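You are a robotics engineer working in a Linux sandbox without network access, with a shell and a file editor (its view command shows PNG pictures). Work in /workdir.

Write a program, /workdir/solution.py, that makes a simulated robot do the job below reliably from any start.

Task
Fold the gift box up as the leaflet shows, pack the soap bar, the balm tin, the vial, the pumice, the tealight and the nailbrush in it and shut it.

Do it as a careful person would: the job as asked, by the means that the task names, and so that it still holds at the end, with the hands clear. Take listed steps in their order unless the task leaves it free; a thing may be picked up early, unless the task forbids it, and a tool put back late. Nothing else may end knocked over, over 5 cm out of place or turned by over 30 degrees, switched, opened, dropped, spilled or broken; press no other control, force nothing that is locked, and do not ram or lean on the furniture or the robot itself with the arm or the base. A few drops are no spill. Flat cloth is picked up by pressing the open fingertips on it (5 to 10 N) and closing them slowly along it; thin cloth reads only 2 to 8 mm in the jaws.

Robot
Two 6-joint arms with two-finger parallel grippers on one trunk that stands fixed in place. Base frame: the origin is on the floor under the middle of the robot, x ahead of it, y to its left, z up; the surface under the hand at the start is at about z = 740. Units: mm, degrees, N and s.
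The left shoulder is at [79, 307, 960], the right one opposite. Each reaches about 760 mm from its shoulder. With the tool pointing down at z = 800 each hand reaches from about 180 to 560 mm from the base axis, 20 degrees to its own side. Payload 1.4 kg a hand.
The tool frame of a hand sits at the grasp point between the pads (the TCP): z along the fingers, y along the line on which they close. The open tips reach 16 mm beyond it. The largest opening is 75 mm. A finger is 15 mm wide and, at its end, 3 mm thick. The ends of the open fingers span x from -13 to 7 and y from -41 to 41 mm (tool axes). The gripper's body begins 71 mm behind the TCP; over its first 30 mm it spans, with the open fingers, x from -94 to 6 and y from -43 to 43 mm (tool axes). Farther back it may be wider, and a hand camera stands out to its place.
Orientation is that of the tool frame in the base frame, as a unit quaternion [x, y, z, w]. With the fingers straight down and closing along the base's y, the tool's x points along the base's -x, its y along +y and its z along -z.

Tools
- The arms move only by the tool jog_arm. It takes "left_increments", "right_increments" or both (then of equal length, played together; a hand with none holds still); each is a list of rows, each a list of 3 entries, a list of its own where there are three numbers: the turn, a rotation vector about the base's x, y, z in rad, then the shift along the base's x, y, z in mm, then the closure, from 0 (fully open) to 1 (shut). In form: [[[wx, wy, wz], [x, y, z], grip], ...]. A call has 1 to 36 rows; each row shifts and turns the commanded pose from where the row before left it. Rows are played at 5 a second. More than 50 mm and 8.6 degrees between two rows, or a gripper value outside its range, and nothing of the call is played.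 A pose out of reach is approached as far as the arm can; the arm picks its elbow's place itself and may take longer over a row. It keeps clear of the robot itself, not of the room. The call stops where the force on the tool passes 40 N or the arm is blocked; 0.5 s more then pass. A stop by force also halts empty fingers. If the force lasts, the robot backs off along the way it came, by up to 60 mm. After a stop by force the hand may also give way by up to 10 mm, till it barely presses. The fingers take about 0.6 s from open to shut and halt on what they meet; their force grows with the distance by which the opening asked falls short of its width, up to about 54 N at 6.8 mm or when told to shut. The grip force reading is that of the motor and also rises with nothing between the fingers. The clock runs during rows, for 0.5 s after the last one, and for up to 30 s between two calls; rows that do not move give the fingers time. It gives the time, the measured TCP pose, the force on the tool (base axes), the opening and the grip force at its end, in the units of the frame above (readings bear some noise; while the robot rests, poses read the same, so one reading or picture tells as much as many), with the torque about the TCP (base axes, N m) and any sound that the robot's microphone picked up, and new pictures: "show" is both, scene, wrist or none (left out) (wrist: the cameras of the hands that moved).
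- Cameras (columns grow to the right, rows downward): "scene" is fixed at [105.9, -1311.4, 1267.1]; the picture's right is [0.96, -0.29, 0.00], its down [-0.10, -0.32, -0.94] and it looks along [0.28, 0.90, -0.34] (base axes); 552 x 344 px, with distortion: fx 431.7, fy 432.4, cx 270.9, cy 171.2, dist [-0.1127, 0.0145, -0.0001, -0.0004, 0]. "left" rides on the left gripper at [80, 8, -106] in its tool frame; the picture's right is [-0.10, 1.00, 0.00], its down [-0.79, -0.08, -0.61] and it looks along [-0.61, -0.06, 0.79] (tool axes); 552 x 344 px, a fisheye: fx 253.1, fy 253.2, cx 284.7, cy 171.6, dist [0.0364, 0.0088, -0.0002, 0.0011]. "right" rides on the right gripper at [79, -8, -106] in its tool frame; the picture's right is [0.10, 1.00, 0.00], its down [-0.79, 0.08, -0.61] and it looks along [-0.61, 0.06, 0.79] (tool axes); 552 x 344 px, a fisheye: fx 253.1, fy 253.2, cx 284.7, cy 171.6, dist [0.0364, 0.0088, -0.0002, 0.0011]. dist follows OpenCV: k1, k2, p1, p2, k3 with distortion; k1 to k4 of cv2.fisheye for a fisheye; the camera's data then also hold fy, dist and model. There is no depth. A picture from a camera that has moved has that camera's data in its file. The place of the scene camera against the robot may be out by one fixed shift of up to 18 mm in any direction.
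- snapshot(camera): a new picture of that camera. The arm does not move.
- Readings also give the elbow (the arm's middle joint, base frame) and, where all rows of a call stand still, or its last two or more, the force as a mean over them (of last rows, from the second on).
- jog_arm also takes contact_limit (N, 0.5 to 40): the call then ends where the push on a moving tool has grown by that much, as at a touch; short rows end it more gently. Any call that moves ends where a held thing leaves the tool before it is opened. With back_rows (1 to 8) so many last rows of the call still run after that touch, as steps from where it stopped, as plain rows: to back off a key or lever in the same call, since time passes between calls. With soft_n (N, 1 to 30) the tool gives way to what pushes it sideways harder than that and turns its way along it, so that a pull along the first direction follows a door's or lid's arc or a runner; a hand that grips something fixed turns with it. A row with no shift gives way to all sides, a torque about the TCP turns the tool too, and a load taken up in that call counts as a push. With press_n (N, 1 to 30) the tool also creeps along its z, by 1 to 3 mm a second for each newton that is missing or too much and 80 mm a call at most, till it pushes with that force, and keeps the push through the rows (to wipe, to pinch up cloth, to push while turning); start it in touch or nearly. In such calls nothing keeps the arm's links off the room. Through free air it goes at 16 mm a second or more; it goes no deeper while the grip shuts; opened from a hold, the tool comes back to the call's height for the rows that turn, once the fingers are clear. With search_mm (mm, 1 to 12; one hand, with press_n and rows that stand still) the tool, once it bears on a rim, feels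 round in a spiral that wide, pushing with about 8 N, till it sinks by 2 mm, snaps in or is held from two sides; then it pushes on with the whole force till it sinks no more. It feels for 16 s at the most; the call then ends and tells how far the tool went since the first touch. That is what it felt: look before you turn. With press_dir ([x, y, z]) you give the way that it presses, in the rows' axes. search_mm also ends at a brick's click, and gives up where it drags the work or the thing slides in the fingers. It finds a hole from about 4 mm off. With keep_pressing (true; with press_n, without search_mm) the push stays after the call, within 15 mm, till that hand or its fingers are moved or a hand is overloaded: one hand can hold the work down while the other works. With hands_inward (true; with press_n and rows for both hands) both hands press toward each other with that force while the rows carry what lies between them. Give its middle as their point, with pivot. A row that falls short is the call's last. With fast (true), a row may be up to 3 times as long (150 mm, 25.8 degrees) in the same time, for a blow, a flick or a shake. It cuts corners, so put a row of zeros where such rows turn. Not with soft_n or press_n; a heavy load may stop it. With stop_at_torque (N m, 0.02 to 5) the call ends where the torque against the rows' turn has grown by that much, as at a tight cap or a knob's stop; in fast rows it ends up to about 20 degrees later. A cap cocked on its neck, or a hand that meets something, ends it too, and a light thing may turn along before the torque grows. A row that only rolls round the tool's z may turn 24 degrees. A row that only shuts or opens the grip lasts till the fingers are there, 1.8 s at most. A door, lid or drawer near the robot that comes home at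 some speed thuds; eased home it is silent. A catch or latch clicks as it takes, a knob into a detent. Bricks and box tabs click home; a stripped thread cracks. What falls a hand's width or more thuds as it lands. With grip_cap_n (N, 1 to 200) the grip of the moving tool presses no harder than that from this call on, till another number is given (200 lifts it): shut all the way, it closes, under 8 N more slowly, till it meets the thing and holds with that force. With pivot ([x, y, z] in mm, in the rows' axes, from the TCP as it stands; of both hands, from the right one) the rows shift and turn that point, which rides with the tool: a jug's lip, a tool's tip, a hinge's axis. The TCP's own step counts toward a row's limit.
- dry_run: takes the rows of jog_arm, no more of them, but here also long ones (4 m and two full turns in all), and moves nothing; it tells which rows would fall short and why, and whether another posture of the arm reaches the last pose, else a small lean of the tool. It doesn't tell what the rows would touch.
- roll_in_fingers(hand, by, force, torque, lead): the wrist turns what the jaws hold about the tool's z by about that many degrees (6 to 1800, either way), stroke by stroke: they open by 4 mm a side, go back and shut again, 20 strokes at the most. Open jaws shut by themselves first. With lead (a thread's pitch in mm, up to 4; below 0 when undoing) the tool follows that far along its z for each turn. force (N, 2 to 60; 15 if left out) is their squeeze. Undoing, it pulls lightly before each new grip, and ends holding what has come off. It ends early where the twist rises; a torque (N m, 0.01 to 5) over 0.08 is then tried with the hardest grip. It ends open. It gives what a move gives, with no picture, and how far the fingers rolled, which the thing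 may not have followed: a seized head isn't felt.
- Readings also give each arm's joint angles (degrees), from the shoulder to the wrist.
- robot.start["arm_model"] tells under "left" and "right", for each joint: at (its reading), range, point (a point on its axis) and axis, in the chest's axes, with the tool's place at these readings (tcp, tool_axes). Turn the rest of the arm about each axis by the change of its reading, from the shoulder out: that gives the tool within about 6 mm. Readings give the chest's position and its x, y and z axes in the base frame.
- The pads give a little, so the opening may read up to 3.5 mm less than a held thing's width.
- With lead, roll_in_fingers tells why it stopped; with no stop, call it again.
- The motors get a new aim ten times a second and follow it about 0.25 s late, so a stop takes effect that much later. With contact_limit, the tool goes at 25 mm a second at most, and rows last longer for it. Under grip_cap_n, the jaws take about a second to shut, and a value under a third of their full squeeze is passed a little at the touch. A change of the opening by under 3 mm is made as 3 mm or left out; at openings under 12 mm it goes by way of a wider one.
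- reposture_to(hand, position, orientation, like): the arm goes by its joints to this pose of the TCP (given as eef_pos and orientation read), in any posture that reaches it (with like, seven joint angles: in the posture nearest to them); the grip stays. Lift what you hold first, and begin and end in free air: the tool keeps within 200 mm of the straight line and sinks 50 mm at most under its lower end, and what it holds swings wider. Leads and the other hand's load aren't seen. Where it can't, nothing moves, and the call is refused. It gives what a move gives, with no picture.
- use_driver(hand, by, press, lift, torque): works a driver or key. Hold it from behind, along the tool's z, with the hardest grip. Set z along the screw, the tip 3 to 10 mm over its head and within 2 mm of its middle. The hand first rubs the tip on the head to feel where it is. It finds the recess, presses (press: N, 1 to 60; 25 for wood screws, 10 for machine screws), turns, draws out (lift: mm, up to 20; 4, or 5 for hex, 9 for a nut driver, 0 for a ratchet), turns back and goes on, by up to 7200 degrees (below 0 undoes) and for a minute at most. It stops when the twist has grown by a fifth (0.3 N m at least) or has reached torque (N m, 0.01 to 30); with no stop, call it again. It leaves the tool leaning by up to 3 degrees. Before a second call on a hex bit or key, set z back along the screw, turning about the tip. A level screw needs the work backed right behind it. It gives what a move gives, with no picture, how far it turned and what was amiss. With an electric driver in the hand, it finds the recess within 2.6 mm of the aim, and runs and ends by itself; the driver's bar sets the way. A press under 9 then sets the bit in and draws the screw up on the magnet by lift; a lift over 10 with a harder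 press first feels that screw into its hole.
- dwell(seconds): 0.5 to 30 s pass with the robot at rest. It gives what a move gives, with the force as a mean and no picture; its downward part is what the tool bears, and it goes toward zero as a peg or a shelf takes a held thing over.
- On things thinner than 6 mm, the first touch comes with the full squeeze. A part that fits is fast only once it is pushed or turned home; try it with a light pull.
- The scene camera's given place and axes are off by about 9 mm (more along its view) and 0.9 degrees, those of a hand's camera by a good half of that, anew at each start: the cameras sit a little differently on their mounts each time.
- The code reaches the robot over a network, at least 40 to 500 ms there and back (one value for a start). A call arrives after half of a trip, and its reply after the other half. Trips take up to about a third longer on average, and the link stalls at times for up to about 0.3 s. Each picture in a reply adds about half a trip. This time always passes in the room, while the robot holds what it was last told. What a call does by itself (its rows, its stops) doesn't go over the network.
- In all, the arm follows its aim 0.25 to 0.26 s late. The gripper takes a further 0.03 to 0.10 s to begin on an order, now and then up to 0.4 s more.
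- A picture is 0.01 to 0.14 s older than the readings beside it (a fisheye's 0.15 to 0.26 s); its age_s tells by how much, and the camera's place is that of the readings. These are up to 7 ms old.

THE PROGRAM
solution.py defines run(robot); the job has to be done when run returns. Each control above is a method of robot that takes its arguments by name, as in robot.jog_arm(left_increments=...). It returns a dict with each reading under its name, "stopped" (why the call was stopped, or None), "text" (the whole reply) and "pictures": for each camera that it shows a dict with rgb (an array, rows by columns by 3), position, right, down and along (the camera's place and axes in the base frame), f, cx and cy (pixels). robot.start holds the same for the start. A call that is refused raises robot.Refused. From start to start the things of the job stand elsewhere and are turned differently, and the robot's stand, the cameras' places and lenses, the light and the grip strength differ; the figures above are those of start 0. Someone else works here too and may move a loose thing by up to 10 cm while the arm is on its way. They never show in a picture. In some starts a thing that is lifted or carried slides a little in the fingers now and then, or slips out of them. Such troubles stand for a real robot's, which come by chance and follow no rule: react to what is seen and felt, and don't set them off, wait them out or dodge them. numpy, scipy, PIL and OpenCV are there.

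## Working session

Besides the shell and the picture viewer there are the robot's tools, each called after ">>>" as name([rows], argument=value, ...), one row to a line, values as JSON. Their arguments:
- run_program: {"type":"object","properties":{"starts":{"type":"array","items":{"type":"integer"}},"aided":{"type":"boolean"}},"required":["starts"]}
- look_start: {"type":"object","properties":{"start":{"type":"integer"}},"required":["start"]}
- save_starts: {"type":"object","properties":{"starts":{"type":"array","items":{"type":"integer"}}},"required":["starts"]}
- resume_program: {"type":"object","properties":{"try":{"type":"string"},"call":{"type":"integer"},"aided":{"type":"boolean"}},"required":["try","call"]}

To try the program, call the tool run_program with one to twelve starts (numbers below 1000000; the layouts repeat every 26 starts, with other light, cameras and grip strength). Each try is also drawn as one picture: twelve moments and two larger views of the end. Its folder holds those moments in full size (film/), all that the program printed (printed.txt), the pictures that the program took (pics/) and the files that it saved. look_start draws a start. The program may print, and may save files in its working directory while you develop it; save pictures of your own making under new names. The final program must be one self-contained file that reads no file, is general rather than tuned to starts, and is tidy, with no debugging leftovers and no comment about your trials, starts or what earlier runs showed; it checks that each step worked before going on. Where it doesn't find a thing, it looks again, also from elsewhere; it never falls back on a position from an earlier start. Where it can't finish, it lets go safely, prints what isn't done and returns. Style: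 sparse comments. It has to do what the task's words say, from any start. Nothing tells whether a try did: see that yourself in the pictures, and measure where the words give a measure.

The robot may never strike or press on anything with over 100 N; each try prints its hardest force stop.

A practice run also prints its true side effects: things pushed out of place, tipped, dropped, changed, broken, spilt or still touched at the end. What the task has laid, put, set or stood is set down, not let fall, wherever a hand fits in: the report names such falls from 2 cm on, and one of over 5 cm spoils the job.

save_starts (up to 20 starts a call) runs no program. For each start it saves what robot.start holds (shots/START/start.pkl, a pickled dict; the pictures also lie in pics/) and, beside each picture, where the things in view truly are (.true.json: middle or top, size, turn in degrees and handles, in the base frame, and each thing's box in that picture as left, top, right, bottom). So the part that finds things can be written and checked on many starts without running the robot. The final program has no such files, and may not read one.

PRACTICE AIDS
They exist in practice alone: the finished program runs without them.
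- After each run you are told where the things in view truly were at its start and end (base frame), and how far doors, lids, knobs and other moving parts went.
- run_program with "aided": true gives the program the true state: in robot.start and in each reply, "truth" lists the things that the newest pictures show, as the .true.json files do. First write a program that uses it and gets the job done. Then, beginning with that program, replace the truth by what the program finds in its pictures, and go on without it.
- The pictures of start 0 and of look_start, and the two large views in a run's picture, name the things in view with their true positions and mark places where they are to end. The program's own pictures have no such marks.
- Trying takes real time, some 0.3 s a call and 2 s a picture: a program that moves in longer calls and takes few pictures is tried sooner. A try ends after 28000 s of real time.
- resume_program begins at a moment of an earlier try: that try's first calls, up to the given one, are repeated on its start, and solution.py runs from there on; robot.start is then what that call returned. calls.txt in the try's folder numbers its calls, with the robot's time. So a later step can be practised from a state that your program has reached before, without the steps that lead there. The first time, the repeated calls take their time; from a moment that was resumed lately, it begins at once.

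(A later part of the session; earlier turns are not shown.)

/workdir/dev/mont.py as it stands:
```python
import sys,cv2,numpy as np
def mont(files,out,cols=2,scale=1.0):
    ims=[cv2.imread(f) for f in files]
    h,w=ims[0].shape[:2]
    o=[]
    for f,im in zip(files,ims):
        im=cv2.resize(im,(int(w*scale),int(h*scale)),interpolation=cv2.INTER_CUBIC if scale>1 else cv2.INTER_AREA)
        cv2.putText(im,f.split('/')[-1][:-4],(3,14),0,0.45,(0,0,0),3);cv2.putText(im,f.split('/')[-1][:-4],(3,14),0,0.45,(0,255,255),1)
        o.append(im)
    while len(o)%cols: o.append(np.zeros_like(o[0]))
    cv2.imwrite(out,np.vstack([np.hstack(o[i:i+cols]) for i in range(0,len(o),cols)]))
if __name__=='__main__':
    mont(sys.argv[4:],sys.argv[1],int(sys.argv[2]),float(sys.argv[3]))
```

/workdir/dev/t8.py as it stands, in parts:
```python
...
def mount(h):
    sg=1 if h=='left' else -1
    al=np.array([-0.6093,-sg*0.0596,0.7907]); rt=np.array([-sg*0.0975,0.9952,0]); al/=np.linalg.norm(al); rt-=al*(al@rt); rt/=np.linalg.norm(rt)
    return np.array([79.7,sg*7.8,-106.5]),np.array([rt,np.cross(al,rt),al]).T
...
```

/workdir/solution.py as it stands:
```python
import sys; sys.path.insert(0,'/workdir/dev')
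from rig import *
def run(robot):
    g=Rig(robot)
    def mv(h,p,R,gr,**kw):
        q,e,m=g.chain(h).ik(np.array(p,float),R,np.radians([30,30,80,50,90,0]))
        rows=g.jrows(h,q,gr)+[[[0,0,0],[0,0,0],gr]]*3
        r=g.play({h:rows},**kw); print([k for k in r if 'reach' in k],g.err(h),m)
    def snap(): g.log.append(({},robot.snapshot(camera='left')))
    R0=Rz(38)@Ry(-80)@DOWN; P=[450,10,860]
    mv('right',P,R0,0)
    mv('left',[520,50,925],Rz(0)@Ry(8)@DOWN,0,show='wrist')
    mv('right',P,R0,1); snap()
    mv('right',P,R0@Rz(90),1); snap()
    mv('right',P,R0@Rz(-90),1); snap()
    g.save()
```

```bash
mkdir -p /workdir/src; cd /workdir; cat > src/a_geom.py <<'E'
import cv2
import numpy as np
from scipy import ndimage
from scipy.spatial.transform import Rotation

# ---------------------------------------------------------------- geometry

TABLE = 740.0
DOWN = np.diag([-1.0, 1.0, -1.0])
HANDS = ("left", "right")


class Trouble(Exception):
    """A step that could not be done."""


def vec(*a):
    return np.array(a, float)


def unit(v):
    return v / (np.linalg.norm(v, axis=-1, keepdims=True) + 1e-12)


def skew(a):
    return np.array([[0, -a[2], a[1]], [a[2], 0, -a[0]], [-a[1], a[0], 0]])


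def turn(axis, deg):
    k, t = skew(axis), np.radians(deg)
    return np.eye(3) + np.sin(t) * k + (1 - np.cos(t)) * k @ k


def spin(v):
    """Rotation matrix of a rotation vector in degrees."""
    n = np.linalg.norm(v)
    return turn(v / n, n) if n > 1e-9 else np.eye(3)


def spin_of(R):
    return np.degrees(Rotation.from_matrix(R).as_rotvec())


def rx(deg):
    return turn((1, 0, 0), deg)


def ry(deg):
    return turn((0, 1, 0), deg)


def rz(deg):
    return turn((0, 0, 1), deg)


def sin(deg):
    return np.sin(np.radians(deg))


def cos(deg):
    return np.cos(np.radians(deg))


def heading(v):
    return np.degrees(np.arctan2(v[1], v[0]))


def wrap(deg, period=360):
    return (deg + period / 2) % period - period / 2


def slopes(f, x, step=1e-3):
    y = f(x)
    return np.array([(f(x + step * e) - y) / step for e in np.eye(len(x))]).T


def sample(img, uv):
    return ndimage.map_coordinates(img, [uv[..., 1], uv[..., 0]], order=1, mode="nearest")


class Picture:
    """One picture with its lens; points are given in the camera's axes."""

    def __init__(self, data):
        self.rgb = np.asarray(data["rgb"]).astype(np.float32)
        self.fisheye = data.get("model") == "fisheye"
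        self.k = np.asarray(data.get("dist", np.zeros(5)), float)
        self.f = vec(data["f"], data.get("fy", data["f"]))
        self.c = vec(data["cx"], data["cy"])
        self.place = np.array(data["position"], float)
        self.axes = Rotation.from_matrix(np.array([data["right"], data["down"], data["along"]]).T).as_matrix()
        self.size = vec(*self.rgb.shape[1::-1])

    def stretch(self, t):
        k = self.k
        if self.fisheye:
            return 1 + t ** 2 * (k[0] + t ** 2 * (k[1] + t ** 2 * (k[2] + t ** 2 * k[3])))
        return 1 + t ** 2 * (k[0] + t ** 2 * k[1])

    def pixels(self, X):
        r = np.hypot(X[..., 0], X[..., 1]) + 1e-9
        t = np.arctan2(r, X[..., 2]) if self.fisheye else np.minimum(r / np.maximum(X[..., 2], 1e-3), 1.5)
        return X[..., :2] * (t * self.stretch(t) / r)[..., None] * self.f + self.c

    def rays(self, uv):
        xy = (np.asarray(uv, float) - self.c) / self.f
        r = np.linalg.norm(xy, axis=-1, keepdims=True) + 1e-9
        t = r
        for _ in range(12):
            t = r / self.stretch(t)
        t = t if self.fisheye else np.arctan(t)
        return np.concatenate([xy / r * np.sin(t), np.cos(t)], axis=-1)

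    def holds(self, uv, rim=4):
        inside = np.all((uv > rim) & (uv < self.size - 1 - rim), axis=-1)
        return inside & (np.linalg.norm(uv - self.c, axis=-1) < 285 - rim) if self.fisheye else inside
E
cat > src/b_arm.py <<'E'


# ---------------------------------------------------------------- arms

WORK = vec(380, 0, TABLE)
# What differs between an arm's readings and its true pose: joint zeros, sag of the wrist,
# turn and shift of its foot, turn and shift of its camera.
ARM_SPREAD = np.r_[0.5, 1.2, 1.2, 3.5, 1.5, 3.0, 0.1, 0.2, [0.9] * 3, [9.0] * 3, [0.4] * 3, [6.0] * 3]
BACKLASH = vec(0.1, 0, 0, 0, 0.07, 0.04)
FRICTION = vec(0.15, 0.3, 0.25, 0.25, 0.28, 0.2)


class Arm:
    def __init__(self, name, start):
        model, chest = start["arm_model"][name], np.array(start["chest position"])
        self.name, self.side = name, 1 if name == "left" else -1
        self.used = [i for i, a in enumerate(model["axis"]) if np.linalg.norm(a) > 0.5]
        self.zero = np.array(model["at"])[self.used]
        self.low, self.high = np.array(model["range"])[self.used].T
        self.points = np.array(model["point"])[self.used] + chest
        self.axes = unit(np.array(model["axis"])[self.used])
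        self.p0 = np.array(start[name + "_eef_pos"], float)
        self.R0 = Rotation.from_matrix(np.array(model["tool_axes"]).T).as_matrix()
        self.cross = [(skew(a), skew(a) @ skew(a)) for a in self.axes]
        along = unit(vec(-0.6093, -0.0596 * self.side, 0.7907))
        right = unit(np.cross(np.cross(along, vec(-0.0975 * self.side, 0.9952, 0)), along))
        self.mount = vec(79.7, 7.8 * self.side, -106.5), np.array([right, np.cross(along, right), along]).T
        self.errors = np.zeros(len(ARM_SPREAD))
        self.q, self.trend = self.zero.copy(), np.zeros(6)
        self.aim, self.goal, self.trim = self.q.copy(), self.q.copy(), np.zeros(6)
        self.sent = self.chain(self.q)[:2]
        self.grip, self.width = 0.0, 75.0

    def chain(self, q):
        """Tool pose, joint points and joint axes as the readings have them."""
        R, t, points, axes = np.eye(3), np.zeros(3), np.zeros((6, 3)), np.zeros((6, 3))
        angles = np.radians(q - self.zero)
        for j, (k, kk) in enumerate(self.cross):
            points[j], axes[j] = R @ self.points[j] + t, R @ self.axes[j]
            R = R @ (np.eye(3) + np.sin(angles[j]) * k + (1 - np.cos(angles[j])) * kk)
            t = points[j] - R @ self.points[j]
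        return R @ self.p0 + t, R @ self.R0, points, axes

    def true_chain(self, q, errors=None):
        e = self.errors if errors is None else errors
        p, R, points, axes = self.chain(q)
        lever = p + R @ (-40, 0, -100) - points[3:5]
        load = 0.011 * (lever[:, 0] * axes[3:5, 1] - lever[:, 1] * axes[3:5, 0])
        q = q + e[:6]
        q[3:5] += (0.2 + e[6:8]) * load
        p, R, points, axes = self.chain(q)
        Q = spin(e[8:11])
        shift = WORK - Q @ WORK + e[11:14]
        return Q @ p + shift, Q @ R, points @ Q.T + shift, axes @ Q.T

    def pose(self, errors=None):
        return self.true_chain(self.q - BACKLASH * self.trend, errors)[:2]

    def camera_on_tool(self, e):
        return self.mount[0] + e[3:], spin(e[:3]) @ self.mount[1]

    def camera(self, errors=None):
        e = self.errors if errors is None else errors
        (p, R), (mp, mR) = self.pose(e), self.camera_on_tool(e[14:])
        return p + R @ mp, R @ mR

    def solve(self, p, R, q=None, chain=None):
        """Joint angles for a true pose and their least distance from a limit (below 0: no reach)."""
        if q is None:
            out = heading(p - self.points[0])
            roll = wrap(heading(-R[:, 0]) - out)
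            q = vec(out * self.axes[0][2], 30, 95, 35, 90, 0)
            q[5] = np.clip(roll * np.sign(self.chain(q)[3][5, 2]), -110, 110)
        for _ in range(30):
            pp, RR, points, axes = (chain or self.true_chain)(q)
            miss = np.r_[p - pp, 3.5 * spin_of(R @ RR.T)]
            if miss @ miss < 0.01:
                room = np.minimum(q - self.low, self.high - q)
                return q, min(room.min(), q[2] - 24, 60 - abs(q[4] - 90))
            J = np.vstack([np.radians(np.cross(axes, pp - points)).T, 3.5 * axes.T])
            step = J.T @ np.linalg.solve(J @ J.T + 0.01 * np.eye(6), miss)
            q = q + step * min(1, 25 / np.abs(step).max())
        return q, -100.0

    def read(self, reply):
        q = np.array(reply[self.name + "_joint angles"], float)[self.used]
        p, _, points, axes = self.chain(q)
        J = np.radians(np.cross(axes, p - points)).T
        q = q + J.T @ np.linalg.solve(J @ J.T + 25 * np.eye(3), np.array(reply[self.name + "_eef_pos"]) - p)
        self.trend = np.clip(self.trend + (q - self.q) / 0.15, -1, 1)
        self.q, self.width = q, reply[self.name + "_grip_width"]
        self.force = np.array(reply.get(self.name + "_mean force", reply[self.name + "_contact_force"]), float)
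E
cat > src/c_box.py <<'E'


# ---------------------------------------------------------------- the box
# Box frame: origin on the table under the middle of the floor, u toward the lid, v to the left.

CARD = 3.0


def mirrored(half):
    return half + [(u, -v) for u, v in half[::-1]]


def make_panels():
    """name: (parent, point on the crease, axis that folds it up, outline when flat)."""
    panels = {
        "floor": (None, (0, 0), (1, 0), mirrored([(-76.6, 106.4), (76.6, 106.4)])),
        "front": ("floor", (-76.6, 0), (0, 1), mirrored([(-125.7, 108.3), (-76.6, 108.3)])),
        "top": ("front", (-125.7, 0), (0, 1), mirrored([(-132.4, 104), (-125.7, 104)])),
        "inner": ("top", (-132.4, 0), (0, 1), mirrored(
            [(-180.5, 41), (-183.4, 43), (-183.4, 74), (-180.5, 76), (-180.5, 101.2), (-132.4, 104)])),
        "back": ("floor", (76.6, 0), (0, -1), mirrored([(76.6, 106.4), (126, 106.4)])),
        "lid": ("back", (126, 0), (0, -1), mirrored([(126, 101.7), (269.5, 101.7)])),
        "flap": ("lid", (269.5, 0), (0, -1), mirrored([(269.5, 97.2), (310.7, 85)])),
    }
    for s, tag in ((1, "L"), (-1, "R")):
        for name, parent, point, axis, outline in (
            ("side", "floor", (0, 106.4), (s, 0), [(-73.2, 106.4), (-73.2, 155.8), (73.2, 155.8), (73.2, 106.4)]),
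            ("fear", "side" + tag, (-73.2, 0), (0, 1),
             [(-133.6, 109.7), (-133.6, 144), (-113.7, 153.9), (-73.2, 153.9), (-73.2, 109.7)]),
            ("bear", "side" + tag, (73.2, 0), (0, -1),
             [(73.2, 109.7), (73.2, 153.8), (111, 153.8), (131, 143.7), (131, 109.7)]),
            ("wing", "lid", (0, 101.7), (s, 0),
             [(133.5, 101.7), (134.3, 107.4), (140.4, 118.7), (152.1, 128.6), (165.7, 136.7), (179, 142.9),
              (247.8, 142.9), (263.6, 101.7)]),
        ):
            panels[name + tag] = (parent, (point[0], s * point[1]), axis, [(u, s * v) for u, v in outline][::s])
    return {n: (p, vec(*pt, CARD / 2), vec(*ax, 0), np.array(o, float)) for n, (p, pt, ax, o) in panels.items()}


PANELS = make_panels()
CREASES = list(PANELS)[1:]


def fold_frames(angles):
    """For each panel the (R, t) that takes its flat place to its folded one."""
    frames = {"floor": (np.eye(3), np.zeros(3))}
    for name in CREASES:
        parent, point, axis, _ = PANELS[name]
        (R, t), Q = frames[parent], turn(axis, angles[name])
        frames[name] = R @ Q, t + R @ (point - Q @ point)
    return frames


def on_panel(angles, name, u, v, w=CARD / 2):
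    R, t = fold_frames(angles)[name]
    return R @ vec(u, v, w) + t


def in_outline(outline, uv, grow=0.0):
    """Whether points lie in the convex hull of an outline, grown by so much."""
    hull = cv2.convexHull(outline.astype(np.float32))[:, 0].astype(float)
    along = unit(np.roll(hull, -1, 0) - hull)
    out = np.c_[along[:, 1], -along[:, 0]]
    return (uv @ out.T - (hull * out).sum(1)).max(-1) < grow
E
cat > dev/build.py <<'E'
import sys,glob
parts=sorted(glob.glob('/workdir/src/[a-y]_*.py'))
s=''.join(open(p).read() for p in parts)
open('/workdir/dev/lib.py','w').write(s)
if len(sys.argv)>1: s+='\n\n'+open('/workdir/dev/devtools.py').read()+'\n\n'+open(sys.argv[1]).read()
else: s+=open('/workdir/src/z_run.py').read()
open('/workdir/solution.py','w').write(s)
E
```

```text
(no output)
```

```bash
cd /workdir; cat > src/d_see.py <<'E'


# ---------------------------------------------------------------- seeing the box


def make_rim():
    """Points along the card's cut edges: panel, flat place, outward direction."""
    rim = []
    for name, (_, _, _, outline) in PANELS.items():
        others = [o for n, (_, _, _, o) in PANELS.items() if n != name]
        centre = outline.mean(0)
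        for a, b in zip(outline, np.roll(outline, -1, 0)):
            length = np.linalg.norm(b - a)
            if length < 8:
                continue
            out = vec(a[1] - b[1], b[0] - a[0]) / length
            out *= np.sign(out @ (a - centre))
            for t in np.linspace(3 / length, 1 - 3 / length, max(2, int(length / 5))):
                p = a + t * (b - a)
                joined = any(in_outline(o, p + 0.5 * out) for o in others)
                rim.append((list(PANELS).index(name), *p, *out, joined))
    return np.array(rim)


RIM = make_rim()


def hits(frames, eye, rays):
    """Distance along each ray to each panel (inf where it passes)."""
    far = np.full((len(PANELS), len(rays)), np.inf)
    for k, (name, (_, _, _, outline)) in enumerate(PANELS.items()):
        R, t = frames[name]
        o, d = (eye - t) @ R, rays @ R
        s = (CARD / 2 - o[2]) / np.where(np.abs(d[:, 2]) < 1e-6, 1e-6, d[:, 2])
        ok = (s > 0) & in_outline(outline, o[:2] + s[:, None] * d[:, :2], 0.5)
        far[k, ok] = s[ok]
    return far


def tints(rgb):
    level = rgb.mean(-1) + 20
    r, g, b = np.moveaxis(rgb, -1, 0)
    return (r - g) / level, (b - g) / level


def is_card(rgb):
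    red, blue = tints(rgb)
    return (red > 0.012) & (blue > -0.3 * red - 0.035) & (blue < red + 0.03) & (rgb.max(-1) > 105)


def is_table(rgb):
    red, blue = tints(rgb)
    return (blue - red > 0.13) & (red < -0.04) & (rgb.max(-1) > 60)


def best_step(profile, allowed, s):
    """Where along each profile the allowed fall is steepest, and how steep."""
    fall = profile[:, 4:-8] - profile[:, 8:-4]
    j = np.where(allowed, fall, 0).argmax(1)
    i, k = np.arange(len(j)), np.clip(j, 1, fall.shape[1] - 2)
    a, b, c = fall[i, k - 1], fall[i, k], fall[i, k + 1]
    part = np.clip(0.5 * (a - c) / np.minimum(a - 2 * b + c, -1e-6), -1, 1)
    return s[6:-6][k] + 0.5 * part, np.where(allowed[i, j] & (j == k), b, 0)


def rim_points(frames, chosen, face=0.0):
    R = np.array([frames[n][0] for n in PANELS])[chosen[:, 0].astype(int)]
    t = np.array([frames[n][1] for n in PANELS])[chosen[:, 0].astype(int)]
    flat = np.c_[chosen[:, 1:3], CARD / 2 + face + np.zeros(len(chosen))]
    return np.einsum("nij,nj->ni", R, flat) + t, R


def find_rim(pic, eye, axes, angles, reach):
    """Match the box's outline against the table; eye and axes are the camera's, in the box frame."""
    frames = fold_frames(angles)
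    P, R = rim_points(frames, RIM)
    out = np.einsum("nij,nj->ni", R[:, :, :2], RIM[:, 3:5])
    along = np.cross(R[:, :, 2], out)
    away = unit(np.cross(along, P - eye))
    away *= np.sign((away * out).sum(1) + 1e-9)[:, None]
    face = CARD / 2 * np.sign((away * R[:, :, 2]).sum(1))
    P = P + face[:, None] * R[:, :, 2]
    dist = np.linalg.norm(P - eye, axis=1)
    uv = pic.pixels((P - eye) @ axes)
    clear = np.isinf(hits(frames, eye, unit(P + away * (1 + 0.008 * dist[:, None]) - eye)).min(0))
    keep = clear & pic.holds(uv) & (((P - eye) @ axes)[:, 2] > 10)
    P, uv, along, away = P[keep], uv[keep], along[keep], away[keep]
    t = unit(pic.pixels((P + along - eye) @ axes) - uv)
    n = np.c_[-t[:, 1], t[:, 0]]
    n *= np.sign(((pic.pixels((P + away - eye) @ axes) - uv) * n).sum(1))[:, None]
    s = np.arange(-reach - 3, reach + 3.01, 0.5)
    line = uv[:, None] + s[:, None] * n[:, None]
    rgb = np.stack([sum(sample(pic.rgb[..., c], line + k * t[:, None]) for k in (-1, 1)) / 2 for c in range(3)], -1)
    allowed = is_card(rgb[:, :-12]) & is_table(rgb[:, 12:])
    shift, steep = best_step(rgb[..., 0] - 0.7 * rgb[..., 2], allowed, s)
    found = uv + shift[:, None] * n
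    good = (steep > 8) & pic.holds(found)
    backed = is_card(rgb[:, 0]) | is_table(rgb[:, -1])
    return RIM[keep][good], face[keep][good], found[good], n[good], RIM[keep][backed, 0]


def fit_box(pic, eye, axes, cover, angles, loose):
    """Fit the camera's pose in the box frame (prior covariance cover) and the loose creases (name: spread)."""
    names = list(loose)
    prior = np.zeros((6 + len(names),) * 2)
    prior[:6, :6] = np.linalg.inv(cover)
    prior[6:, 6:] = np.diag([loose[n] ** -2.0 for n in names])
    x, info = np.zeros(len(prior)), prior

    def state(x):
        return eye + x[3:6], spin(x[:3]) @ axes, {**angles, **{n: angles[n] + d for n, d in zip(names, x[6:])}}

    spread = np.sqrt(np.trace(cover[3:, 3:])) * pic.f[0] / np.linalg.norm(eye) + 5 * np.sqrt(np.trace(cover[:3, :3]))
    reach = float(np.clip(1.5 * spread + max([0, *loose.values()]), 6, 45))
    for reach in [round(reach * 0.6 ** k) for k in range(6) if reach * 0.6 ** k > 3.5] + [3, 3]:
        rim, face, found, n, tried = find_rim(pic, *state(x), reach)
        if len(rim) < 10:
            return None

        def miss(x):
            e, A, a = state(x)
            return ((pic.pixels((rim_points(fold_frames(a), rim, face)[0] - e) @ A) - found) * n).sum(1)

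        J = slopes(miss, x)
        for _ in range(3):
            r = miss(x)
            w = 1 / (1 + (6 * r / reach) ** 2) / (reach / 3) ** 2
            info = J.T @ (w[:, None] * J) + prior
            x = x - np.linalg.solve(info, J.T @ (w * r) + prior @ x)
    close = np.abs(miss(x)) < 1.2
    after = np.linalg.inv(info)
    return dict(x=x[:6], cover=after[:6, :6], angles=state(x)[2], count=close.sum(), share=close.sum() / len(tried),
                spread=dict(zip(names, np.sqrt(np.diag(after)[6:]))), state=state(x), found=found[close],
                seen={name: int((rim[close, 0] == k).sum()) for k, name in enumerate(PANELS)})


def make_finger_rim():
    """Outline of an open finger as its own camera sees it: place, direction, way out in the picture."""
    rim = []
    for s in (1, -1):
        for a, b, count, out in (((7, 40.6, 14), (7, 45.8, -14), 9, (s, 0)), ((7, 50.3, -24), (7, 63.1, -55), 8, (s, 0)),
                                 ((7, 38.4, 14.5), (7, 38.9, 14.5), 2, (0, -1)), ((3, 38.3, 16), (-6, 38.3, 16), 3, (-s, 0)),
                                 ((-11, 38.65, 13), (-40, 40.5, -17), 8, (-s, 0))):
            a, b = vec(*a) * (1, s, 1), vec(*b) * (1, s, 1)
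            rim += [np.r_[a + t * (b - a), unit(b - a), out] for t in np.linspace(0, 1, count)]
    return np.array(rim)


FINGER_RIM = make_finger_rim()


def fit_fingers(pic, arm):
    """How the hand's camera sits, from the open fingers: (values, information) or None."""
    def pixels(x, P):
        p, R = arm.camera_on_tool(x)
        return pic.pixels((P - p) @ R)

    P, bright = FINGER_RIM[:, :3], pic.rgb.max(-1)
    x, prior = np.zeros(6), np.diag(ARM_SPREAD[14:] ** -2.0)
    for reach in (16, 10, 6, 3, 3, 2):
        uv = pixels(x, P)
        t = unit(pixels(x, P + FINGER_RIM[:, 3:6]) - uv)
        n = np.c_[-t[:, 1], t[:, 0]]
        n *= np.sign((n * FINGER_RIM[:, 6:]).sum(1))[:, None]
        s = np.arange(-reach - 3, reach + 3.01, 0.5)
        v = sample(bright, uv[:, None] + s[:, None] * n[:, None])
        shift, steep = best_step(-v, (v[:, :-12] < 125) & (v[:, 12:] > v[:, :-12] + 35), s)
        good = steep > 15
        found = uv + shift[:, None] * n

        def miss(x):
            return ((pixels(x, P) - found) * n).sum(1)[good]

        J = slopes(miss, x)
        for _ in range(4):
            r = miss(x)
            w = 1 / (1 + (4 * r / reach) ** 2) / (reach / 3) ** 2
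            info = J.T @ (w[:, None] * J)
            x = x - np.linalg.solve(info + prior, J.T @ (w * r) + prior @ x)
    return (x, info + prior) if (np.abs(miss(x)) < 1).sum() > 40 else None
E
cat > src/e_cell.py <<'E'


# ---------------------------------------------------------------- robot and belief

ONE_VIEW = np.diag(np.r_[[0.15] * 3, [0.7] * 3] ** 2)


class Cell:
    """The two arms, and a Gaussian belief about their errors and the box's place."""

    def __init__(self, robot):
        self.robot, self.reply = robot, robot.start
        self.arms = {h: Arm(h, robot.start) for h in HANDS}
        self.left, self.right = self.arms["left"], self.arms["right"]
        for arm in self.arms.values():
            arm.read(robot.start)
        self.box = vec(0, 0, 0)
        self.angles = dict.fromkeys(CREASES, 0.0)
        self.cover = np.diag(np.r_[ARM_SPREAD, ARM_SPREAD, 12, 12, 3] ** 2)
        self.sounds = []

    def other(self, arm):
        return self.right if arm is self.left else self.left

    def part(self, arm):
        return np.arange(len(ARM_SPREAD)) + (0 if arm is self.left else len(ARM_SPREAD))

    def to_world(self, p, R=np.eye(3)):
        B = rz(self.box[2])
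        return B @ p + vec(*self.box[:2], TABLE), B @ R

    def to_box(self, p, R=np.eye(3), box=None):
        box = self.box if box is None else box
        B = rz(-box[2])
        return B @ (p - vec(*box[:2], TABLE)), B @ R

    def correct(self, index, H, cover, x, after):
        """Take in a fit that moved H @ state (prior covariance cover) by x and left the covariance after."""
        gain = self.cover[:, index] @ H.T @ np.linalg.inv(cover)
        step = gain @ x
        self.cover = self.cover - gain @ (cover - after) @ gain.T
        for arm in self.arms.values():
            arm.errors = arm.errors + step[self.part(arm)]
        self.box = self.box + step[-3:]

    def learn_mount(self, arm, pic):
        fit = fit_fingers(pic, arm)
        if fit:
            index = self.part(arm)[14:]
            cover = self.cover[np.ix_(index, index)]
            H, noise = np.eye(6), np.linalg.inv(fit[1]) + np.diag([0.05] * 3 + [0.3] * 3) ** 2
            K = cover @ np.linalg.inv(cover + noise)
            self.correct(index, H, cover, K @ (fit[0] - arm.errors[14:]), cover - K @ cover)
        return fit is not None

    def may_have_moved(self, mm, deg):
        self.cover[-3:, -3:] += np.diag([mm, mm, deg]) ** 2

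    def see_box(self, arm, pic, loose=None):
        """Update the belief from a hand picture; None if the box is not as expected."""
        index = np.r_[self.part(arm), -3, -2, -1]
        x0 = np.r_[arm.errors, self.box]
        eye, axes = self.to_box(*arm.camera())

        def view(x):
            e, A = self.to_box(*arm.camera(x[:-3]), x[-3:])
            return np.r_[spin_of(A @ axes.T), e - eye]

        H = slopes(view, x0)
        cover = H @ self.cover[np.ix_(index, index)] @ H.T + ONE_VIEW
        fit = fit_box(pic, eye, axes, cover, self.angles, loose or {})
        self.last_fit = fit
        if not fit or fit["count"] < 30 or fit["share"] < 0.45 or fit["x"] @ np.linalg.solve(cover, fit["x"]) > 45:
            return None
        self.correct(index, H, cover, fit["x"], fit["cover"])
        self.angles = fit["angles"]
        return fit

    def take(self, reply):
        self.reply = reply
        for arm in self.arms.values():
            arm.read(reply)
            if reply["stopped"] or any(k.startswith(arm.name + " hand out of reach") for k in reply):
                arm.goal, arm.trim, arm.sent = arm.q.copy(), np.zeros(6), arm.chain(arm.q)[:2]
        return reply

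    def play(self, tracks, rest=0, show=None, **options):
        """Play joint tracks {arm: [(q, grip), ...]} together, one entry a row."""
        count = max(len(t) for t in tracks.values()) + rest
        for first in range(0, count, 36):
            call = dict(options)
            for arm, track in tracks.items():
                rows = []
                for k in range(first, min(count, first + 36)):
                    q, arm.grip = track[min(k, len(track) - 1)] if track else (arm.goal, arm.grip)
                    arm.trim = np.clip(arm.trim + q - arm.goal, np.minimum(arm.trim, -FRICTION), np.maximum(arm.trim, FRICTION))
                    arm.goal = q
                    p, R = arm.chain(q + arm.trim)[:2]
                    rows.append([np.radians(spin_of(R @ arm.sent[1].T)).tolist(), (p - arm.sent[0]).tolist(), float(arm.grip)])
                    arm.sent = p, R
                call[arm.name + "_increments"] = rows
            if show and first + 36 >= count:
                call["show"] = show
            reply = self.take(self.robot.jog_arm(**call))
            if reply["stopped"]:
                break
        return reply

    def sweep(self, arm, poses, step=30.0, grip=None, start=None):
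        """Joint track along straight lines through true tool poses."""
        q = arm.goal if start is None else start
        p0, R0 = arm.true_chain(q)[:2]
        track = []
        for p, R in poses:
            w = spin_of(R @ R0.T)
            count = int(max(np.linalg.norm(p - p0) / step, np.linalg.norm(w) / min(7.0, step), 0.01)) + 1
            for t in np.arange(1, count + 1) / count:
                q, room = arm.solve(p0 + t * (p - p0), spin(t * w) @ R0, q)
                if room < 1:
                    raise Trouble(f"the {arm.name} hand cannot reach {p.round()}")
                track.append((q, arm.grip if grip is None else grip))
            p0, R0 = p, R
        return track

    def swing(self, arm, q, grip=None, start=None):
        """Joint track straight from joint angles to joint angles."""
        q0 = arm.goal if start is None else start
        poses = [arm.chain(q0 + t * (q - q0))[:2] for t in np.linspace(0, 1, 7)]
        size = max(max(np.linalg.norm(b[0] - a[0]) / 40, np.linalg.norm(spin_of(b[1] @ a[1].T)) / 7.5)
                   for a, b in zip(poses, poses[1:]))
        count = int(6 * size) + 1
        return [(q0 + (q - q0) * k / count, arm.grip if grip is None else grip) for k in range(1, count + 1)]

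    def settle(self, *arms, within=1.2):
        """Work off what the soft joints leave between goal and reading."""
        for _ in range(3):
            off = [a for a in arms if np.linalg.norm(a.chain(a.q)[0] - a.chain(a.goal)[0]) > within]
            if not off:
                break
            for arm in off:
                arm.trim = np.clip(arm.trim + 0.9 * (arm.goal - arm.q), -2, 2)
            self.play({arm: [] for arm in off}, rest=1)
E
cat > dev/devtools.py <<'E'
import pickle, os, time
np.set_printoptions(precision=1, suppress=True, linewidth=170)

def truth_of(reply):
    return {t['name'].replace('gift box ', ''): t for t in reply.get('truth', [])}

TN = {'front wall':'front','wall top':'top','inner wall':'inner','back wall':'back','lid':'lid','lid flap':'flap','left side':'sideL','right side':'sideR',
      'left front ear':'fearL','right front ear':'fearR','left back ear':'bearL','right back ear':'bearR','left lid wing':'wingL','right lid wing':'wingR'}

def true_angles(reply):
    return {TN[n]: t['now'] for n, t in truth_of(reply).items() if n in TN}

def true_box(reply):
    b = truth_of(reply).get('gift box')
    return vec(*b['centre'][:2], b['yaw'] + 90) if b else None

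def tell(cell, tag, *arms):
    r = cell.reply; b = truth_of(r).get('gift box')
    s = f"{tag} t{r.get('time',0):.0f}"
    for a in arms:
        p, R = cell.to_box(*a.pose()); g, Rg = cell.to_box(*a.true_chain(a.goal)[:2])
        s += f" {a.name[0]} tip{p+R@[0,0,16]} lag{p-g} F{rz(-cell.box[2])@a.force}"
    if b: s += f" box{true_box(r)-cell.box}" + (f" z{b['centre'][2]} tilt{b['tilt']}" if b['tilt'] else '')
    s += ' ' + ' '.join(f'{n}={v:.0f}' for n, v in true_angles(r).items() if abs(v) > 0.6)
    if r.get('stopped'): s += ' STOP ' + str(r['stopped'])
    for k in r:
        if 'reach' in k or 'sound' in k or 'hear' in k or 'microph' in k: s += f' [{k}: {r[k]}]'
    print(s, flush=True)

def overlay(pic, eye, axes, angles, found=None, S=2):
    im = cv2.resize(pic.rgb[:, :, ::-1].astype(np.uint8), None, fx=S, fy=S, interpolation=cv2.INTER_CUBIC)
    fr = fold_frames(angles); P = rim_points(fr, RIM)[0]
    d = np.linalg.norm(P - eye, axis=1); vis = hits(fr, eye, unit(P - eye)).min(0) > d - 4
    X = (P - eye) @ axes
    for u, v in pic.pixels(X)[vis & (X[:, 2] > 5)]: cv2.circle(im, (int((u + .5) * S), int((v + .5) * S)), 1, (0, 140, 0), -1)
    for u, v in ([] if found is None else found): cv2.circle(im, (int((u + .5) * S), int((v + .5) * S)), 1, (0, 0, 255), -1)
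    return im

class Spy:
    def __init__(s, robot): s.robot = robot; s.start = robot.start; s.Refused = robot.Refused; s.n = 0; s.log = []
    def __getattr__(s, k):
        f = getattr(s.robot, k)
        def g(**kw):
            r = f(**kw); s.n += 1
            s.log.append((k, kw, {a: b for a, b in r.items() if a not in ('text', 'pictures')}))
            return r
        return g

def dump(cell, name):
    d = {k: v for k, v in cell.__dict__.items() if k not in ('robot',)}
    n = getattr(cell.robot, 'n', 0) + getattr(cell, 'base_calls', 0)
    d['base_calls'] = n
    def plain(o): return {k: v for k, v in o.__dict__.items()}
    d['arms'] = {h: plain(a) for h, a in cell.arms.items()}; d.pop('left'); d.pop('right')
    d['reply'] = {k: v for k, v in cell.reply.items() if k != 'pictures'}
    keep = {}
    for k, v in d.items():
        try: pickle.dumps(v); keep[k] = v
        except Exception as e: pass
    pickle.dump(keep, open(name + '.state', 'wb')); print('CHECKPOINT', name, 'call', n)

def restore(robot, path, cls=None):
    d = pickle.load(open(path, 'rb')); cell = (cls or Cell).__new__(cls or Cell); arms = {}
    for h, a in d['arms'].items(): arms[h] = Arm.__new__(Arm); arms[h].__dict__.update(a)
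    cell.__dict__.update(d); cell.arms = arms; cell.left, cell.right = arms['left'], arms['right']; cell.robot = robot
    if robot is not None: cell.reply = robot.start
    return cell
E
cat > dev/t9.py <<'E'
exec(open('/workdir/dev/lib.py').read()); exec(open('/workdir/dev/devtools.py').read())
s=pickle.load(open('shots/1/start.pkl','rb')); log=pickle.load(open('runs/006_start1/log.pkl','rb'))
class Rb: start=s
cell=Cell(Rb); cell.box=vec(362,-56,-7)
np.set_printoptions(precision=2)
for a in cell.arms.values(): print(cell.learn_mount(a,Picture(s['pictures'][a.name])),a.errors[14:])
for kw,r in log:
    cell.take(r)
    for h,c in r.get('pictures',{}).items():
        a=cell.arms[h]; t0=time.time(); p0,R0=cell.to_box(*a.pose())
        f=cell.see_box(a,Picture(c)); g=cell.last_fit
        e,A,_=g['state']; mp,mR=a.camera_on_tool(a.errors[14:]); Rt=A@mR.T; pt=e-Rt@mp
        print(h[0],f is not None,g['count'],'%.2f'%g['share'],'tip err',pt-p0,spin_of(Rt@R0.T),'%.2fs'%(time.time()-t0))
print(cell.box,cell.left.errors,cell.right.errors,sep='\n')
pickle.dump((cell.box,cell.left.errors,cell.right.errors,cell.cover),open('dev/cal1.pkl','wb'))
E
python3 dev/build.py dev/t9.py; python3 dev/t9.py | awk 'NR<14 || (NR>27 && NR<39) || NR>53'
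```

```text
True [-0.12  0.04 -0.12 -1.34  1.6   5.78]
True [ 0.35  0.28 -0.02 -7.02 -1.84 -0.59]
r True 145 0.92 tip err [-7.42 11.45  3.92] [ 4.1 -2.3 -2.1] 0.10s
r True 154 0.87 tip err [-0.56 -4.19 -4.38] [ 0.   -0.14 -0.47] 0.07s
r True 158 0.93 tip err [-0.69 -0.15  1.23] [-0.56  0.35  0.02] 0.04s
r True 126 0.91 tip err [ 0.96  0.72 -0.57] [ 0.09 -0.12 -0.  ] 0.04s
r True 169 0.93 tip err [-0.87 -0.83  0.41] [ 0.03  0.08 -0.17] 0.04s
r True 149 0.94 tip err [-0.54  0.54  0.35] [ 0.04 -0.   -0.02] 0.04s
r True 125 0.93 tip err [ 0.37 -0.19  0.11] [0.04 0.01 0.01] 0.04s
r True 115 0.91 tip err [-0.11  1.23  0.02] [ 0.13 -0.09 -0.08] 0.04s
r True 144 0.97 tip err [-0.57 -0.48  0.52] [-0.09  0.04 -0.01] 0.04s
r True 114 0.96 tip err [-0.36 -1.24 -1.04] [-0.21 -0.08  0.01] 0.04s
r True 166 0.89 tip err [-0.15 -0.14 -0.29] [ 0.   -0.03 -0.03] 0.04s
r True 170 0.85 tip err [-0.07  0.19 -0.37] [-0.    0.08  0.04] 0.04s
l True 144 0.80 tip err [12.45  6.07 -3.47] [ 0.23  0.01 -2.41] 0.10s
l True 177 0.93 tip err [ 1.55  1.45 -1.39] [ 0.16 -0.01 -0.  ] 0.05s
l True 131 0.89 tip err [-0.5   0.46 -1.79] [0.12 0.26 0.15] 0.04s
l True 173 0.88 tip err [-0.87 -0.66  0.41] [-0.02 -0.02 -0.32] 0.07s
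l True 209 0.93 tip err [-0.78  0.21  0.9 ] [-0.41 -0.04  0.14] 0.08s
l True 184 0.93 tip err [ 0.86  1.41 -0.76] [ 0.15 -0.01  0.22] 0.08s
l True 150 0.94 tip err [-0.07 -0.09  0.13] [ 0.02  0.12 -0.03] 0.06s
l True 104 0.87 tip err [-0.18 -0.45 -0.76] [ 0.02 -0.02  0.07] 0.07s
l True 156 0.92 tip err [ 0.37  0.09 -0.01] [-0.07 -0.02  0.11] 0.07s
l True 154 0.90 tip err [-0.32 -0.21  0.2 ] [ 0.09 -0.08  0.05] 0.07s
l True 157 0.88 tip err [0.55 0.7  0.37] [-0.01 -0.06  0.12] 0.08s
[365.71 -54.32  -6.74]
[-0.15  0.95  0.1   0.12 -0.65 -2.08  0.    0.01  0.41 -0.76 -0.05  9.65  2.51  4.35  0.04  0.04  0.04 -2.21  2.17  6.22]
[  0.05   1.5   -0.82  -4.15  -0.39   2.62   0.05  -0.06  -0.43  -0.95  -0.17 -11.74  -3.46   6.08   0.37   0.37  -0.03  -8.11  -1.67  -0.24]
```

```bash
cd /workdir; cat > src/f_moves.py <<'E'


# ---------------------------------------------------------------- hand poses in the box frame

TIP = vec(-0.5, 0, 16)


def tool(yaw, lean_u=0.0, lean_v=0.0):
    """Tool axes: the fingers' slanted edge faces yaw, and the hand leans toward +u and +v by so many degrees."""
    return spin(vec(-lean_v, lean_u, 0)) @ rz(yaw) @ DOWN


def tip_drop(R, width=0.0):
    """How far the fingertips' lowest corner lies under the middle of their ends."""
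    return 7.0 * abs(R[2, 0]) + (width / 2 + 2.5) * abs(R[2, 1])
E
cat > dev/e1.py <<'E'
def setup(robot):
    cell = Cell(Spy(robot))
    cell.box, cell.left.errors, cell.right.errors, cell.cover = pickle.load(open('/workdir/dev/cal1.pkl', 'rb'))
    return cell
def P(cell, p, R, pt=TIP):
    return cell.to_world(vec(*p) - R @ pt, R)
def run(robot):
    c = setup(robot); L, R = c.left, c.right
    RL = tool(-20, 0, 15); RR = tool(0, 0, -20)
    c.play({L: c.swing(L, L.solve(*P(c, (0, 25, 60), RL))[0], 1), R: c.swing(R, R.solve(*P(c, (0, -168, 60), RR))[0], 1)}, rest=1); tell(c, 'above', L, R)
    c.play({L: c.sweep(L, [P(c, (0, 25, 12), RL)], 15), R: c.sweep(R, [P(c, (0, -168, 10), RR)], 15)}, rest=1, show='both'); tell(c, 'low', L, R)
    c.settle(L, R); tell(c, 'settled', L, R)
    c.play({L: c.sweep(L, [P(c, (0, 25, -12), RL)], 5), R: c.sweep(R, [P(c, (0, -168, -2), RR)], 3)}, rest=1); tell(c, 'down', L, R)
    for v in (-162, -158, -155, -152):
        c.play({R: c.sweep(R, [P(c, (0, v, -1), RR)], 2)}, rest=1); tell(c, f'in {v}', R)
    r = 45.6
    for a in (4, 8, 14, 22, 32, 45, 60):
        c.play({R: c.sweep(R, [P(c, (0, -106.4 - r * cos(a), -1 + r * sin(a)), RR)], 3)}, rest=1, show='wrist' if a in (14, 45) else None); tell(c, f'arc {a}', R)
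    for a, r in ((70, 42), (80, 40), (90, 38)):
        c.play({R: c.sweep(R, [P(c, (0, -106.4 - r * cos(a), -1 + r * sin(a)), RR)], 3)}, rest=1); tell(c, f'arc {a}', R)
    for v, w in ((-160, 30), (-90, 35), (-150, 35), (-80, 30), (-150, 35), (-73, 22), (-150, 35)):
        c.play({R: c.sweep(R, [P(c, (0, v, w), RR)], 6)}, rest=1, show='both' if v == -73 else None); tell(c, f'to {v} {w}', R)
    c.take(c.robot.dwell(seconds=10)); tell(c, 'dwell', L)
    c.play({R: c.sweep(R, [P(c, (-30, -150, 100), RR)], 20)}, rest=2, show='both')
    pickle.dump(c.robot.log, open('log.pkl', 'wb'))
E
python3 dev/build.py dev/e1.py
```

```text
(no output)
```

>>> run_program(starts=[1], aided=true)

```text
start 1: the program ran to its end; ended at 63 s after 29 calls; force stops 0; side effects: gift box is still touched; picture: runs/009_start1/film.png
truly, at the start (base frame, mm): gift box middle [362.0, -56.0, 741.0], turned -97.0 degrees; soap bar middle [357.0, 182.0, 757.0], turned -96.0 degrees; gift box inside top [364.0, -56.0, 743.0], turned -97.0 degrees; balm tin middle [440.0, 167.0, 757.0], turned -110.0 degrees; vial middle [524.0, 151.0, 757.0], turned -103.0 degrees; pumice middle [339.0, -346.0, 757.0], turned 59.0 degrees; tealight middle [418.0, -379.0, 756.0], turned 67.0 degrees; nailbrush middle [496.0, -413.0, 757.0], turned 73.0 degrees; yellow t-shirt middle [492.0, 481.0, 773.0], its own corners (two of the hem, then the upper outer ends) [[507.0, 525.0, 741.0], [512.0, 470.0, 741.0], [511.0, 382.0, 741.0], [441.0, 526.0, 741.0]], the middle of its top edge [490.0, 451.0, 797.0], 19% lying open; muslin middle [504.0, -653.0, 754.0], its own corners [[494.0, -583.0, 741.0], [440.0, -628.0, 741.0], [534.0, -691.0, 767.0], [579.0, -621.0, 741.0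]], 22% lying open; brush board middle [418.0, -379.0, 744.0], turned 67.0 degrees; soap board middle [440.0, 167.0, 744.0], turned -100.0 degrees; gift box left front ear middle [276.0, 86.0, 741.0], turned to -0.0 degrees (shut 90.0, open 0.0); gift box left side middle [378.0, 74.0, 741.0], turned to 0.0 degrees (shut 90.0, open 0.0)
truly, at the end (base frame, mm): gift box middle [362.0, -56.0, 741.0], turned -97.0 degrees; soap bar middle [357.0, 182.0, 757.0], turned -96.0 degrees; gift box inside top [364.0, -56.0, 743.0], turned -97.0 degrees; balm tin middle [440.0, 167.0, 757.0], turned -110.0 degrees; vial middle [524.0, 151.0, 757.0], turned -103.0 degrees; pumice middle [339.0, -346.0, 757.0], turned 59.0 degrees; tealight middle [418.0, -379.0, 756.0], turned 67.0 degrees; nailbrush middle [496.0, -413.0, 757.0], turned 73.0 degrees; gift box left side middle [378.0, 74.0, 741.0], turned to 0.0 degrees (shut 90.0, open 0.0); gift box back wall middle [463.0, -68.0, 741.0], turned to 0.0 degrees (shut 90.0, open 0.0); gift box front wall middle [262.0, -44.0, 741.0], turned to 0.0 degrees (shut 90.0, open 0.0); gift box right side middle [347.0, -186.0, 741.0], turned to 0.0 degrees (shut 90.0, open 0.0); gift box wall top middle [234.0, -41.0, 742.0], turned to -0.0 degrees (shut 90.0, open 0.0); gift box right front ear middle [245.0, -174.0, 742.0], turned to -0.0 degrees (shut 90.0, open 0.0); gift box left back ear middle [478.0, 62.0, 741.0], turned to 0.0 degrees (shut 90.0, open 0.0); gift box left front ear middle [276.0, 86.0, 742.0], turned to 0.0 degrees (shut 90.0, open 0.0)
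truly, parts that move: gift box left front ear turns from 90 (shut) to 0 (open) degrees: -0 at the start, -0 to -0 on the way, 0 at the end; gift box left side turns from 90 (shut) to 0 (open) degrees: 0 at the start, 0 to 0 on the way, 0 at the end; gift box right side turns from 90 (shut) to 0 (open) degrees: 0 at the start, 0 to 0 on the way, 0 at the end; gift box front wall turns from 90 (shut) to 0 (open) degrees: -0 at the start, -0 to -0 on the way, 0 at the end; gift box right front ear turns from 90 (shut) to 0 (open) degrees: -0 at the start, -0 to -0 on the way, -0 at the end; gift box back wall turns from 90 (shut) to 0 (open) degrees: -0 at the start, -0 to -0 on the way, 0 at the end; gift box right back ear turns from 90 (shut) to 0 (open) degrees: 0 at the start, 0 to 0 on the way, 0 at the end; gift box wall top turns from 90 (shut) to 0 (open) degrees: -0 at the start, -0 to -0 on the way, -0 at the end
5 -0.3  0.1] box[-3.7 -1.7 -0.3] 
settled t8 l tip[-0.6 25.2 11.6] lag[-0.1 -0.  -0.4] F[-3.5  2.  -0.2] r tip[   0.4 -167.4    9. ] lag[ 0.9  0.6 -1. ] F[-1.9 -0.5  0.7] box[-3.7 -1.7 -0.3] 
down t10 l tip[ 1.8 23.2  2.3] lag[ 2.2 -1.9 14.3] F[-1.5  1.5  6.2] r tip[   1.3 -167.3    0.2] lag[1.7 0.7 2.2] F[ 0.7 -0.7  2.8] box[-3.7 -1.7 -0.3] 
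in -162 t11 r tip[  -0.  -163.1    0.5] lag[ 0.5 -1.   1.5] F[-1.7 -1.4  1.3] box[-3.7 -1.7 -0.3] 
in -158 t12 r tip[   0.7 -160.1    0.5] lag[ 1.2 -2.1  1.5] F[-0.9 -0.9  1.2] box[-3.7 -1.7 -0.3] 
in -155 t14 r tip[   1.1 -158.1    0.2] lag[ 1.6 -3.1  1.2] F[-0.7 -2.4  2.8] box[-3.7 -1.7 -0.3] 
in -152 t15 r tip[   1.  -158.     0.3] lag[ 1.4 -6.   1.3] F[-1.9 -3.5  3.1] box[-3.7 -1.7 -0.3] 
arc 4 t16 r tip[   0.1 -157.9    0.7] lag[ 0.6 -5.8 -1.4] F[ 0.9 -2.7 -0.1] box[-3.7 -1.7 -0.3] 
arc 8 t17 r tip[  -1.7 -155.6    3.2] lag[-1.1 -3.7 -2.1] F[ 0.  -0.2 -0.3] box[-3.7 -1.7 -0.3] 
arc 14 t18 r tip[  -0.1 -154.7    8.8] lag[ 0.5 -3.8 -1.2] F[ 0.3  0.7 -3.6] box[-3.7 -1.7 -0.3] 
arc 22 t20 r tip[   1.4 -151.6   14.5] lag[ 1.8 -2.7 -1.5] F[ 0.9 -1.1 -2.4] box[-3.7 -1.7 -0.3] 
arc 32 t21 r tip[   1.2 -147.2   21.7] lag[ 1.7 -2.  -1.4] F[ 0.6 -0.3 -0.3] box[-3.7 -1.7 -0.3] 
arc 45 t23 r tip[   0.4 -141.6   29.1] lag[ 0.8 -2.7 -2.1] F[ 0.2 -0.5 -1.3] box[-3.7 -1.7 -0.3] 
arc 60 t24 r tip[   0.6 -132.4   36.8] lag[ 1.1 -3.  -1.6] F[-0.8 -0.4 -1. ] box[-3.7 -1.7 -0.3] 
arc 70 t26 r tip[   0.3 -123.    38.4] lag[ 0.7 -2.2 -0. ] F[-0.2  0.5 -0.8] box[-3.7 -1.7 -0.3] 
arc 80 t27 r tip[   1.4 -115.4   38.4] lag[ 1.9 -2.  -0. ] F[-0.9 -0.   0.9] box[-3.7 -1.7 -0.3] 
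arc 90 t28 r tip[   1.2 -107.1   36.1] lag[ 1.7 -0.6 -0.8] F[-1.5 -0.2  0. ] box[-3.7 -1.7 -0.3] 
to -160 30 t31 r tip[  -0.6 -159.4   30.5] lag[0.  0.7 0.5] F[ 0.7  0.8 -0.1] box[-3.7 -1.7 -0.3] 
to -90 35 t34 r tip[  0.6 -88.5  35.7] lag[1.2 1.3 0.6] F[-1.3  0.1  0. ] box[-3.7 -1.7 -0.3] 
to -150 35 t37 r tip[  -0.9 -149.1   33.8] lag[-0.3  1.  -1.2] F[ 2.9 -0.3 -0.9] box[-3.7 -1.7 -0.3] 
to -80 30 t40 r tip[  0.4 -78.4  31.4] lag[1.1 1.4 1.3] F[-1.8 -0.9  0.1] box[-3.7 -1.7 -0.3] 
to -150 35 t44 r tip[  -0.4 -149.7   33.8] lag[ 0.2  0.3 -1.2] F[ 0.5  0.6 -2.4] box[-3.7 -1.7 -0.3] 
to -73 22 t47 r tip[  0.2 -71.6  22.7] lag[0.8 1.2 0.6] F[-1.9 -1.3  0.8] box[-3.7 -1.7 -0.3] 
to -150 35 t51 r tip[  -0.5 -149.3   34.7] lag[ 0.1  0.7 -0.3] F[ 0.8  0.4 -1.4] box[-3.7 -1.7 -0.3] 
dwell t61 l tip[ 1.3 22.3  2.2] lag[ 1.8 -2.7 14.2] F[-1.2  1.3  6.8] box[-3.7 -1.7 -0.3]
```

```bash
cd /workdir; d=$(ls -d runs/* | tail -1); head -14 $d/printed.txt; python3 dev/mont.py tmp/m.png 3 1 $(ls $d/pics/*.png | tail -n +4)
```

```text
above t4 l tip[-0.8 25.6 60.2] lag[-0.4  0.5  0.3] F[-1.7  1.  -0.1] r tip[  -1.1 -167.3   60. ] lag[-0.5  0.8  0. ] F[-0.1 -0.3 -0.3] box[-3.7 -1.7 -0.3] 
low t5 l tip[-2.1 25.1 10.9] lag[-1.6 -0.  -1.1] F[-0.   0.4  2.3] r tip[  -1.3 -167.7   10.6] lag[-0.8  0.3  0.6] F[ 0.5 -0.3  0.1] box[-3.7 -1.7 -0.3] 
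settled t8 l tip[-0.6 25.2 11.6] lag[-0.1 -0.  -0.4] F[-3.5  2.  -0.2] r tip[   0.4 -167.4    9. ] lag[ 0.9  0.6 -1. ] F[-1.9 -0.5  0.7] box[-3.7 -1.7 -0.3] 
down t10 l tip[ 1.8 23.2  2.3] lag[ 2.2 -1.9 14.3] F[-1.5  1.5  6.2] r tip[   1.3 -167.3    0.2] lag[1.7 0.7 2.2] F[ 0.7 -0.7  2.8] box[-3.7 -1.7 -0.3] 
in -162 t11 r tip[  -0.  -163.1    0.5] lag[ 0.5 -1.   1.5] F[-1.7 -1.4  1.3] box[-3.7 -1.7 -0.3] 
in -158 t12 r tip[   0.7 -160.1    0.5] lag[ 1.2 -2.1  1.5] F[-0.9 -0.9  1.2] box[-3.7 -1.7 -0.3] 
in -155 t14 r tip[   1.1 -158.1    0.2] lag[ 1.6 -3.1  1.2] F[-0.7 -2.4  2.8] box[-3.7 -1.7 -0.3] 
in -152 t15 r tip[   1.  -158.     0.3] lag[ 1.4 -6.   1.3] F[-1.9 -3.5  3.1] box[-3.7 -1.7 -0.3] 
arc 4 t16 r tip[   0.1 -157.9    0.7] lag[ 0.6 -5.8 -1.4] F[ 0.9 -2.7 -0.1] box[-3.7 -1.7 -0.3] 
arc 8 t17 r tip[  -1.7 -155.6    3.2] lag[-1.1 -3.7 -2.1] F[ 0.  -0.2 -0.3] box[-3.7 -1.7 -0.3] 
arc 14 t18 r tip[  -0.1 -154.7    8.8] lag[ 0.5 -3.8 -1.2] F[ 0.3  0.7 -3.6] box[-3.7 -1.7 -0.3] 
arc 22 t20 r tip[   1.4 -151.6   14.5] lag[ 1.8 -2.7 -1.5] F[ 0.9 -1.1 -2.4] box[-3.7 -1.7 -0.3] 
arc 32 t21 r tip[   1.2 -147.2   21.7] lag[ 1.7 -2.  -1.4] F[ 0.6 -0.3 -0.3] box[-3.7 -1.7 -0.3] 
arc 45 t23 r tip[   0.4 -141.6   29.1] lag[ 0.8 -2.7 -2.1] F[ 0.2 -0.5 -1.3] box[-3.7 -1.7 -0.3] 
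```

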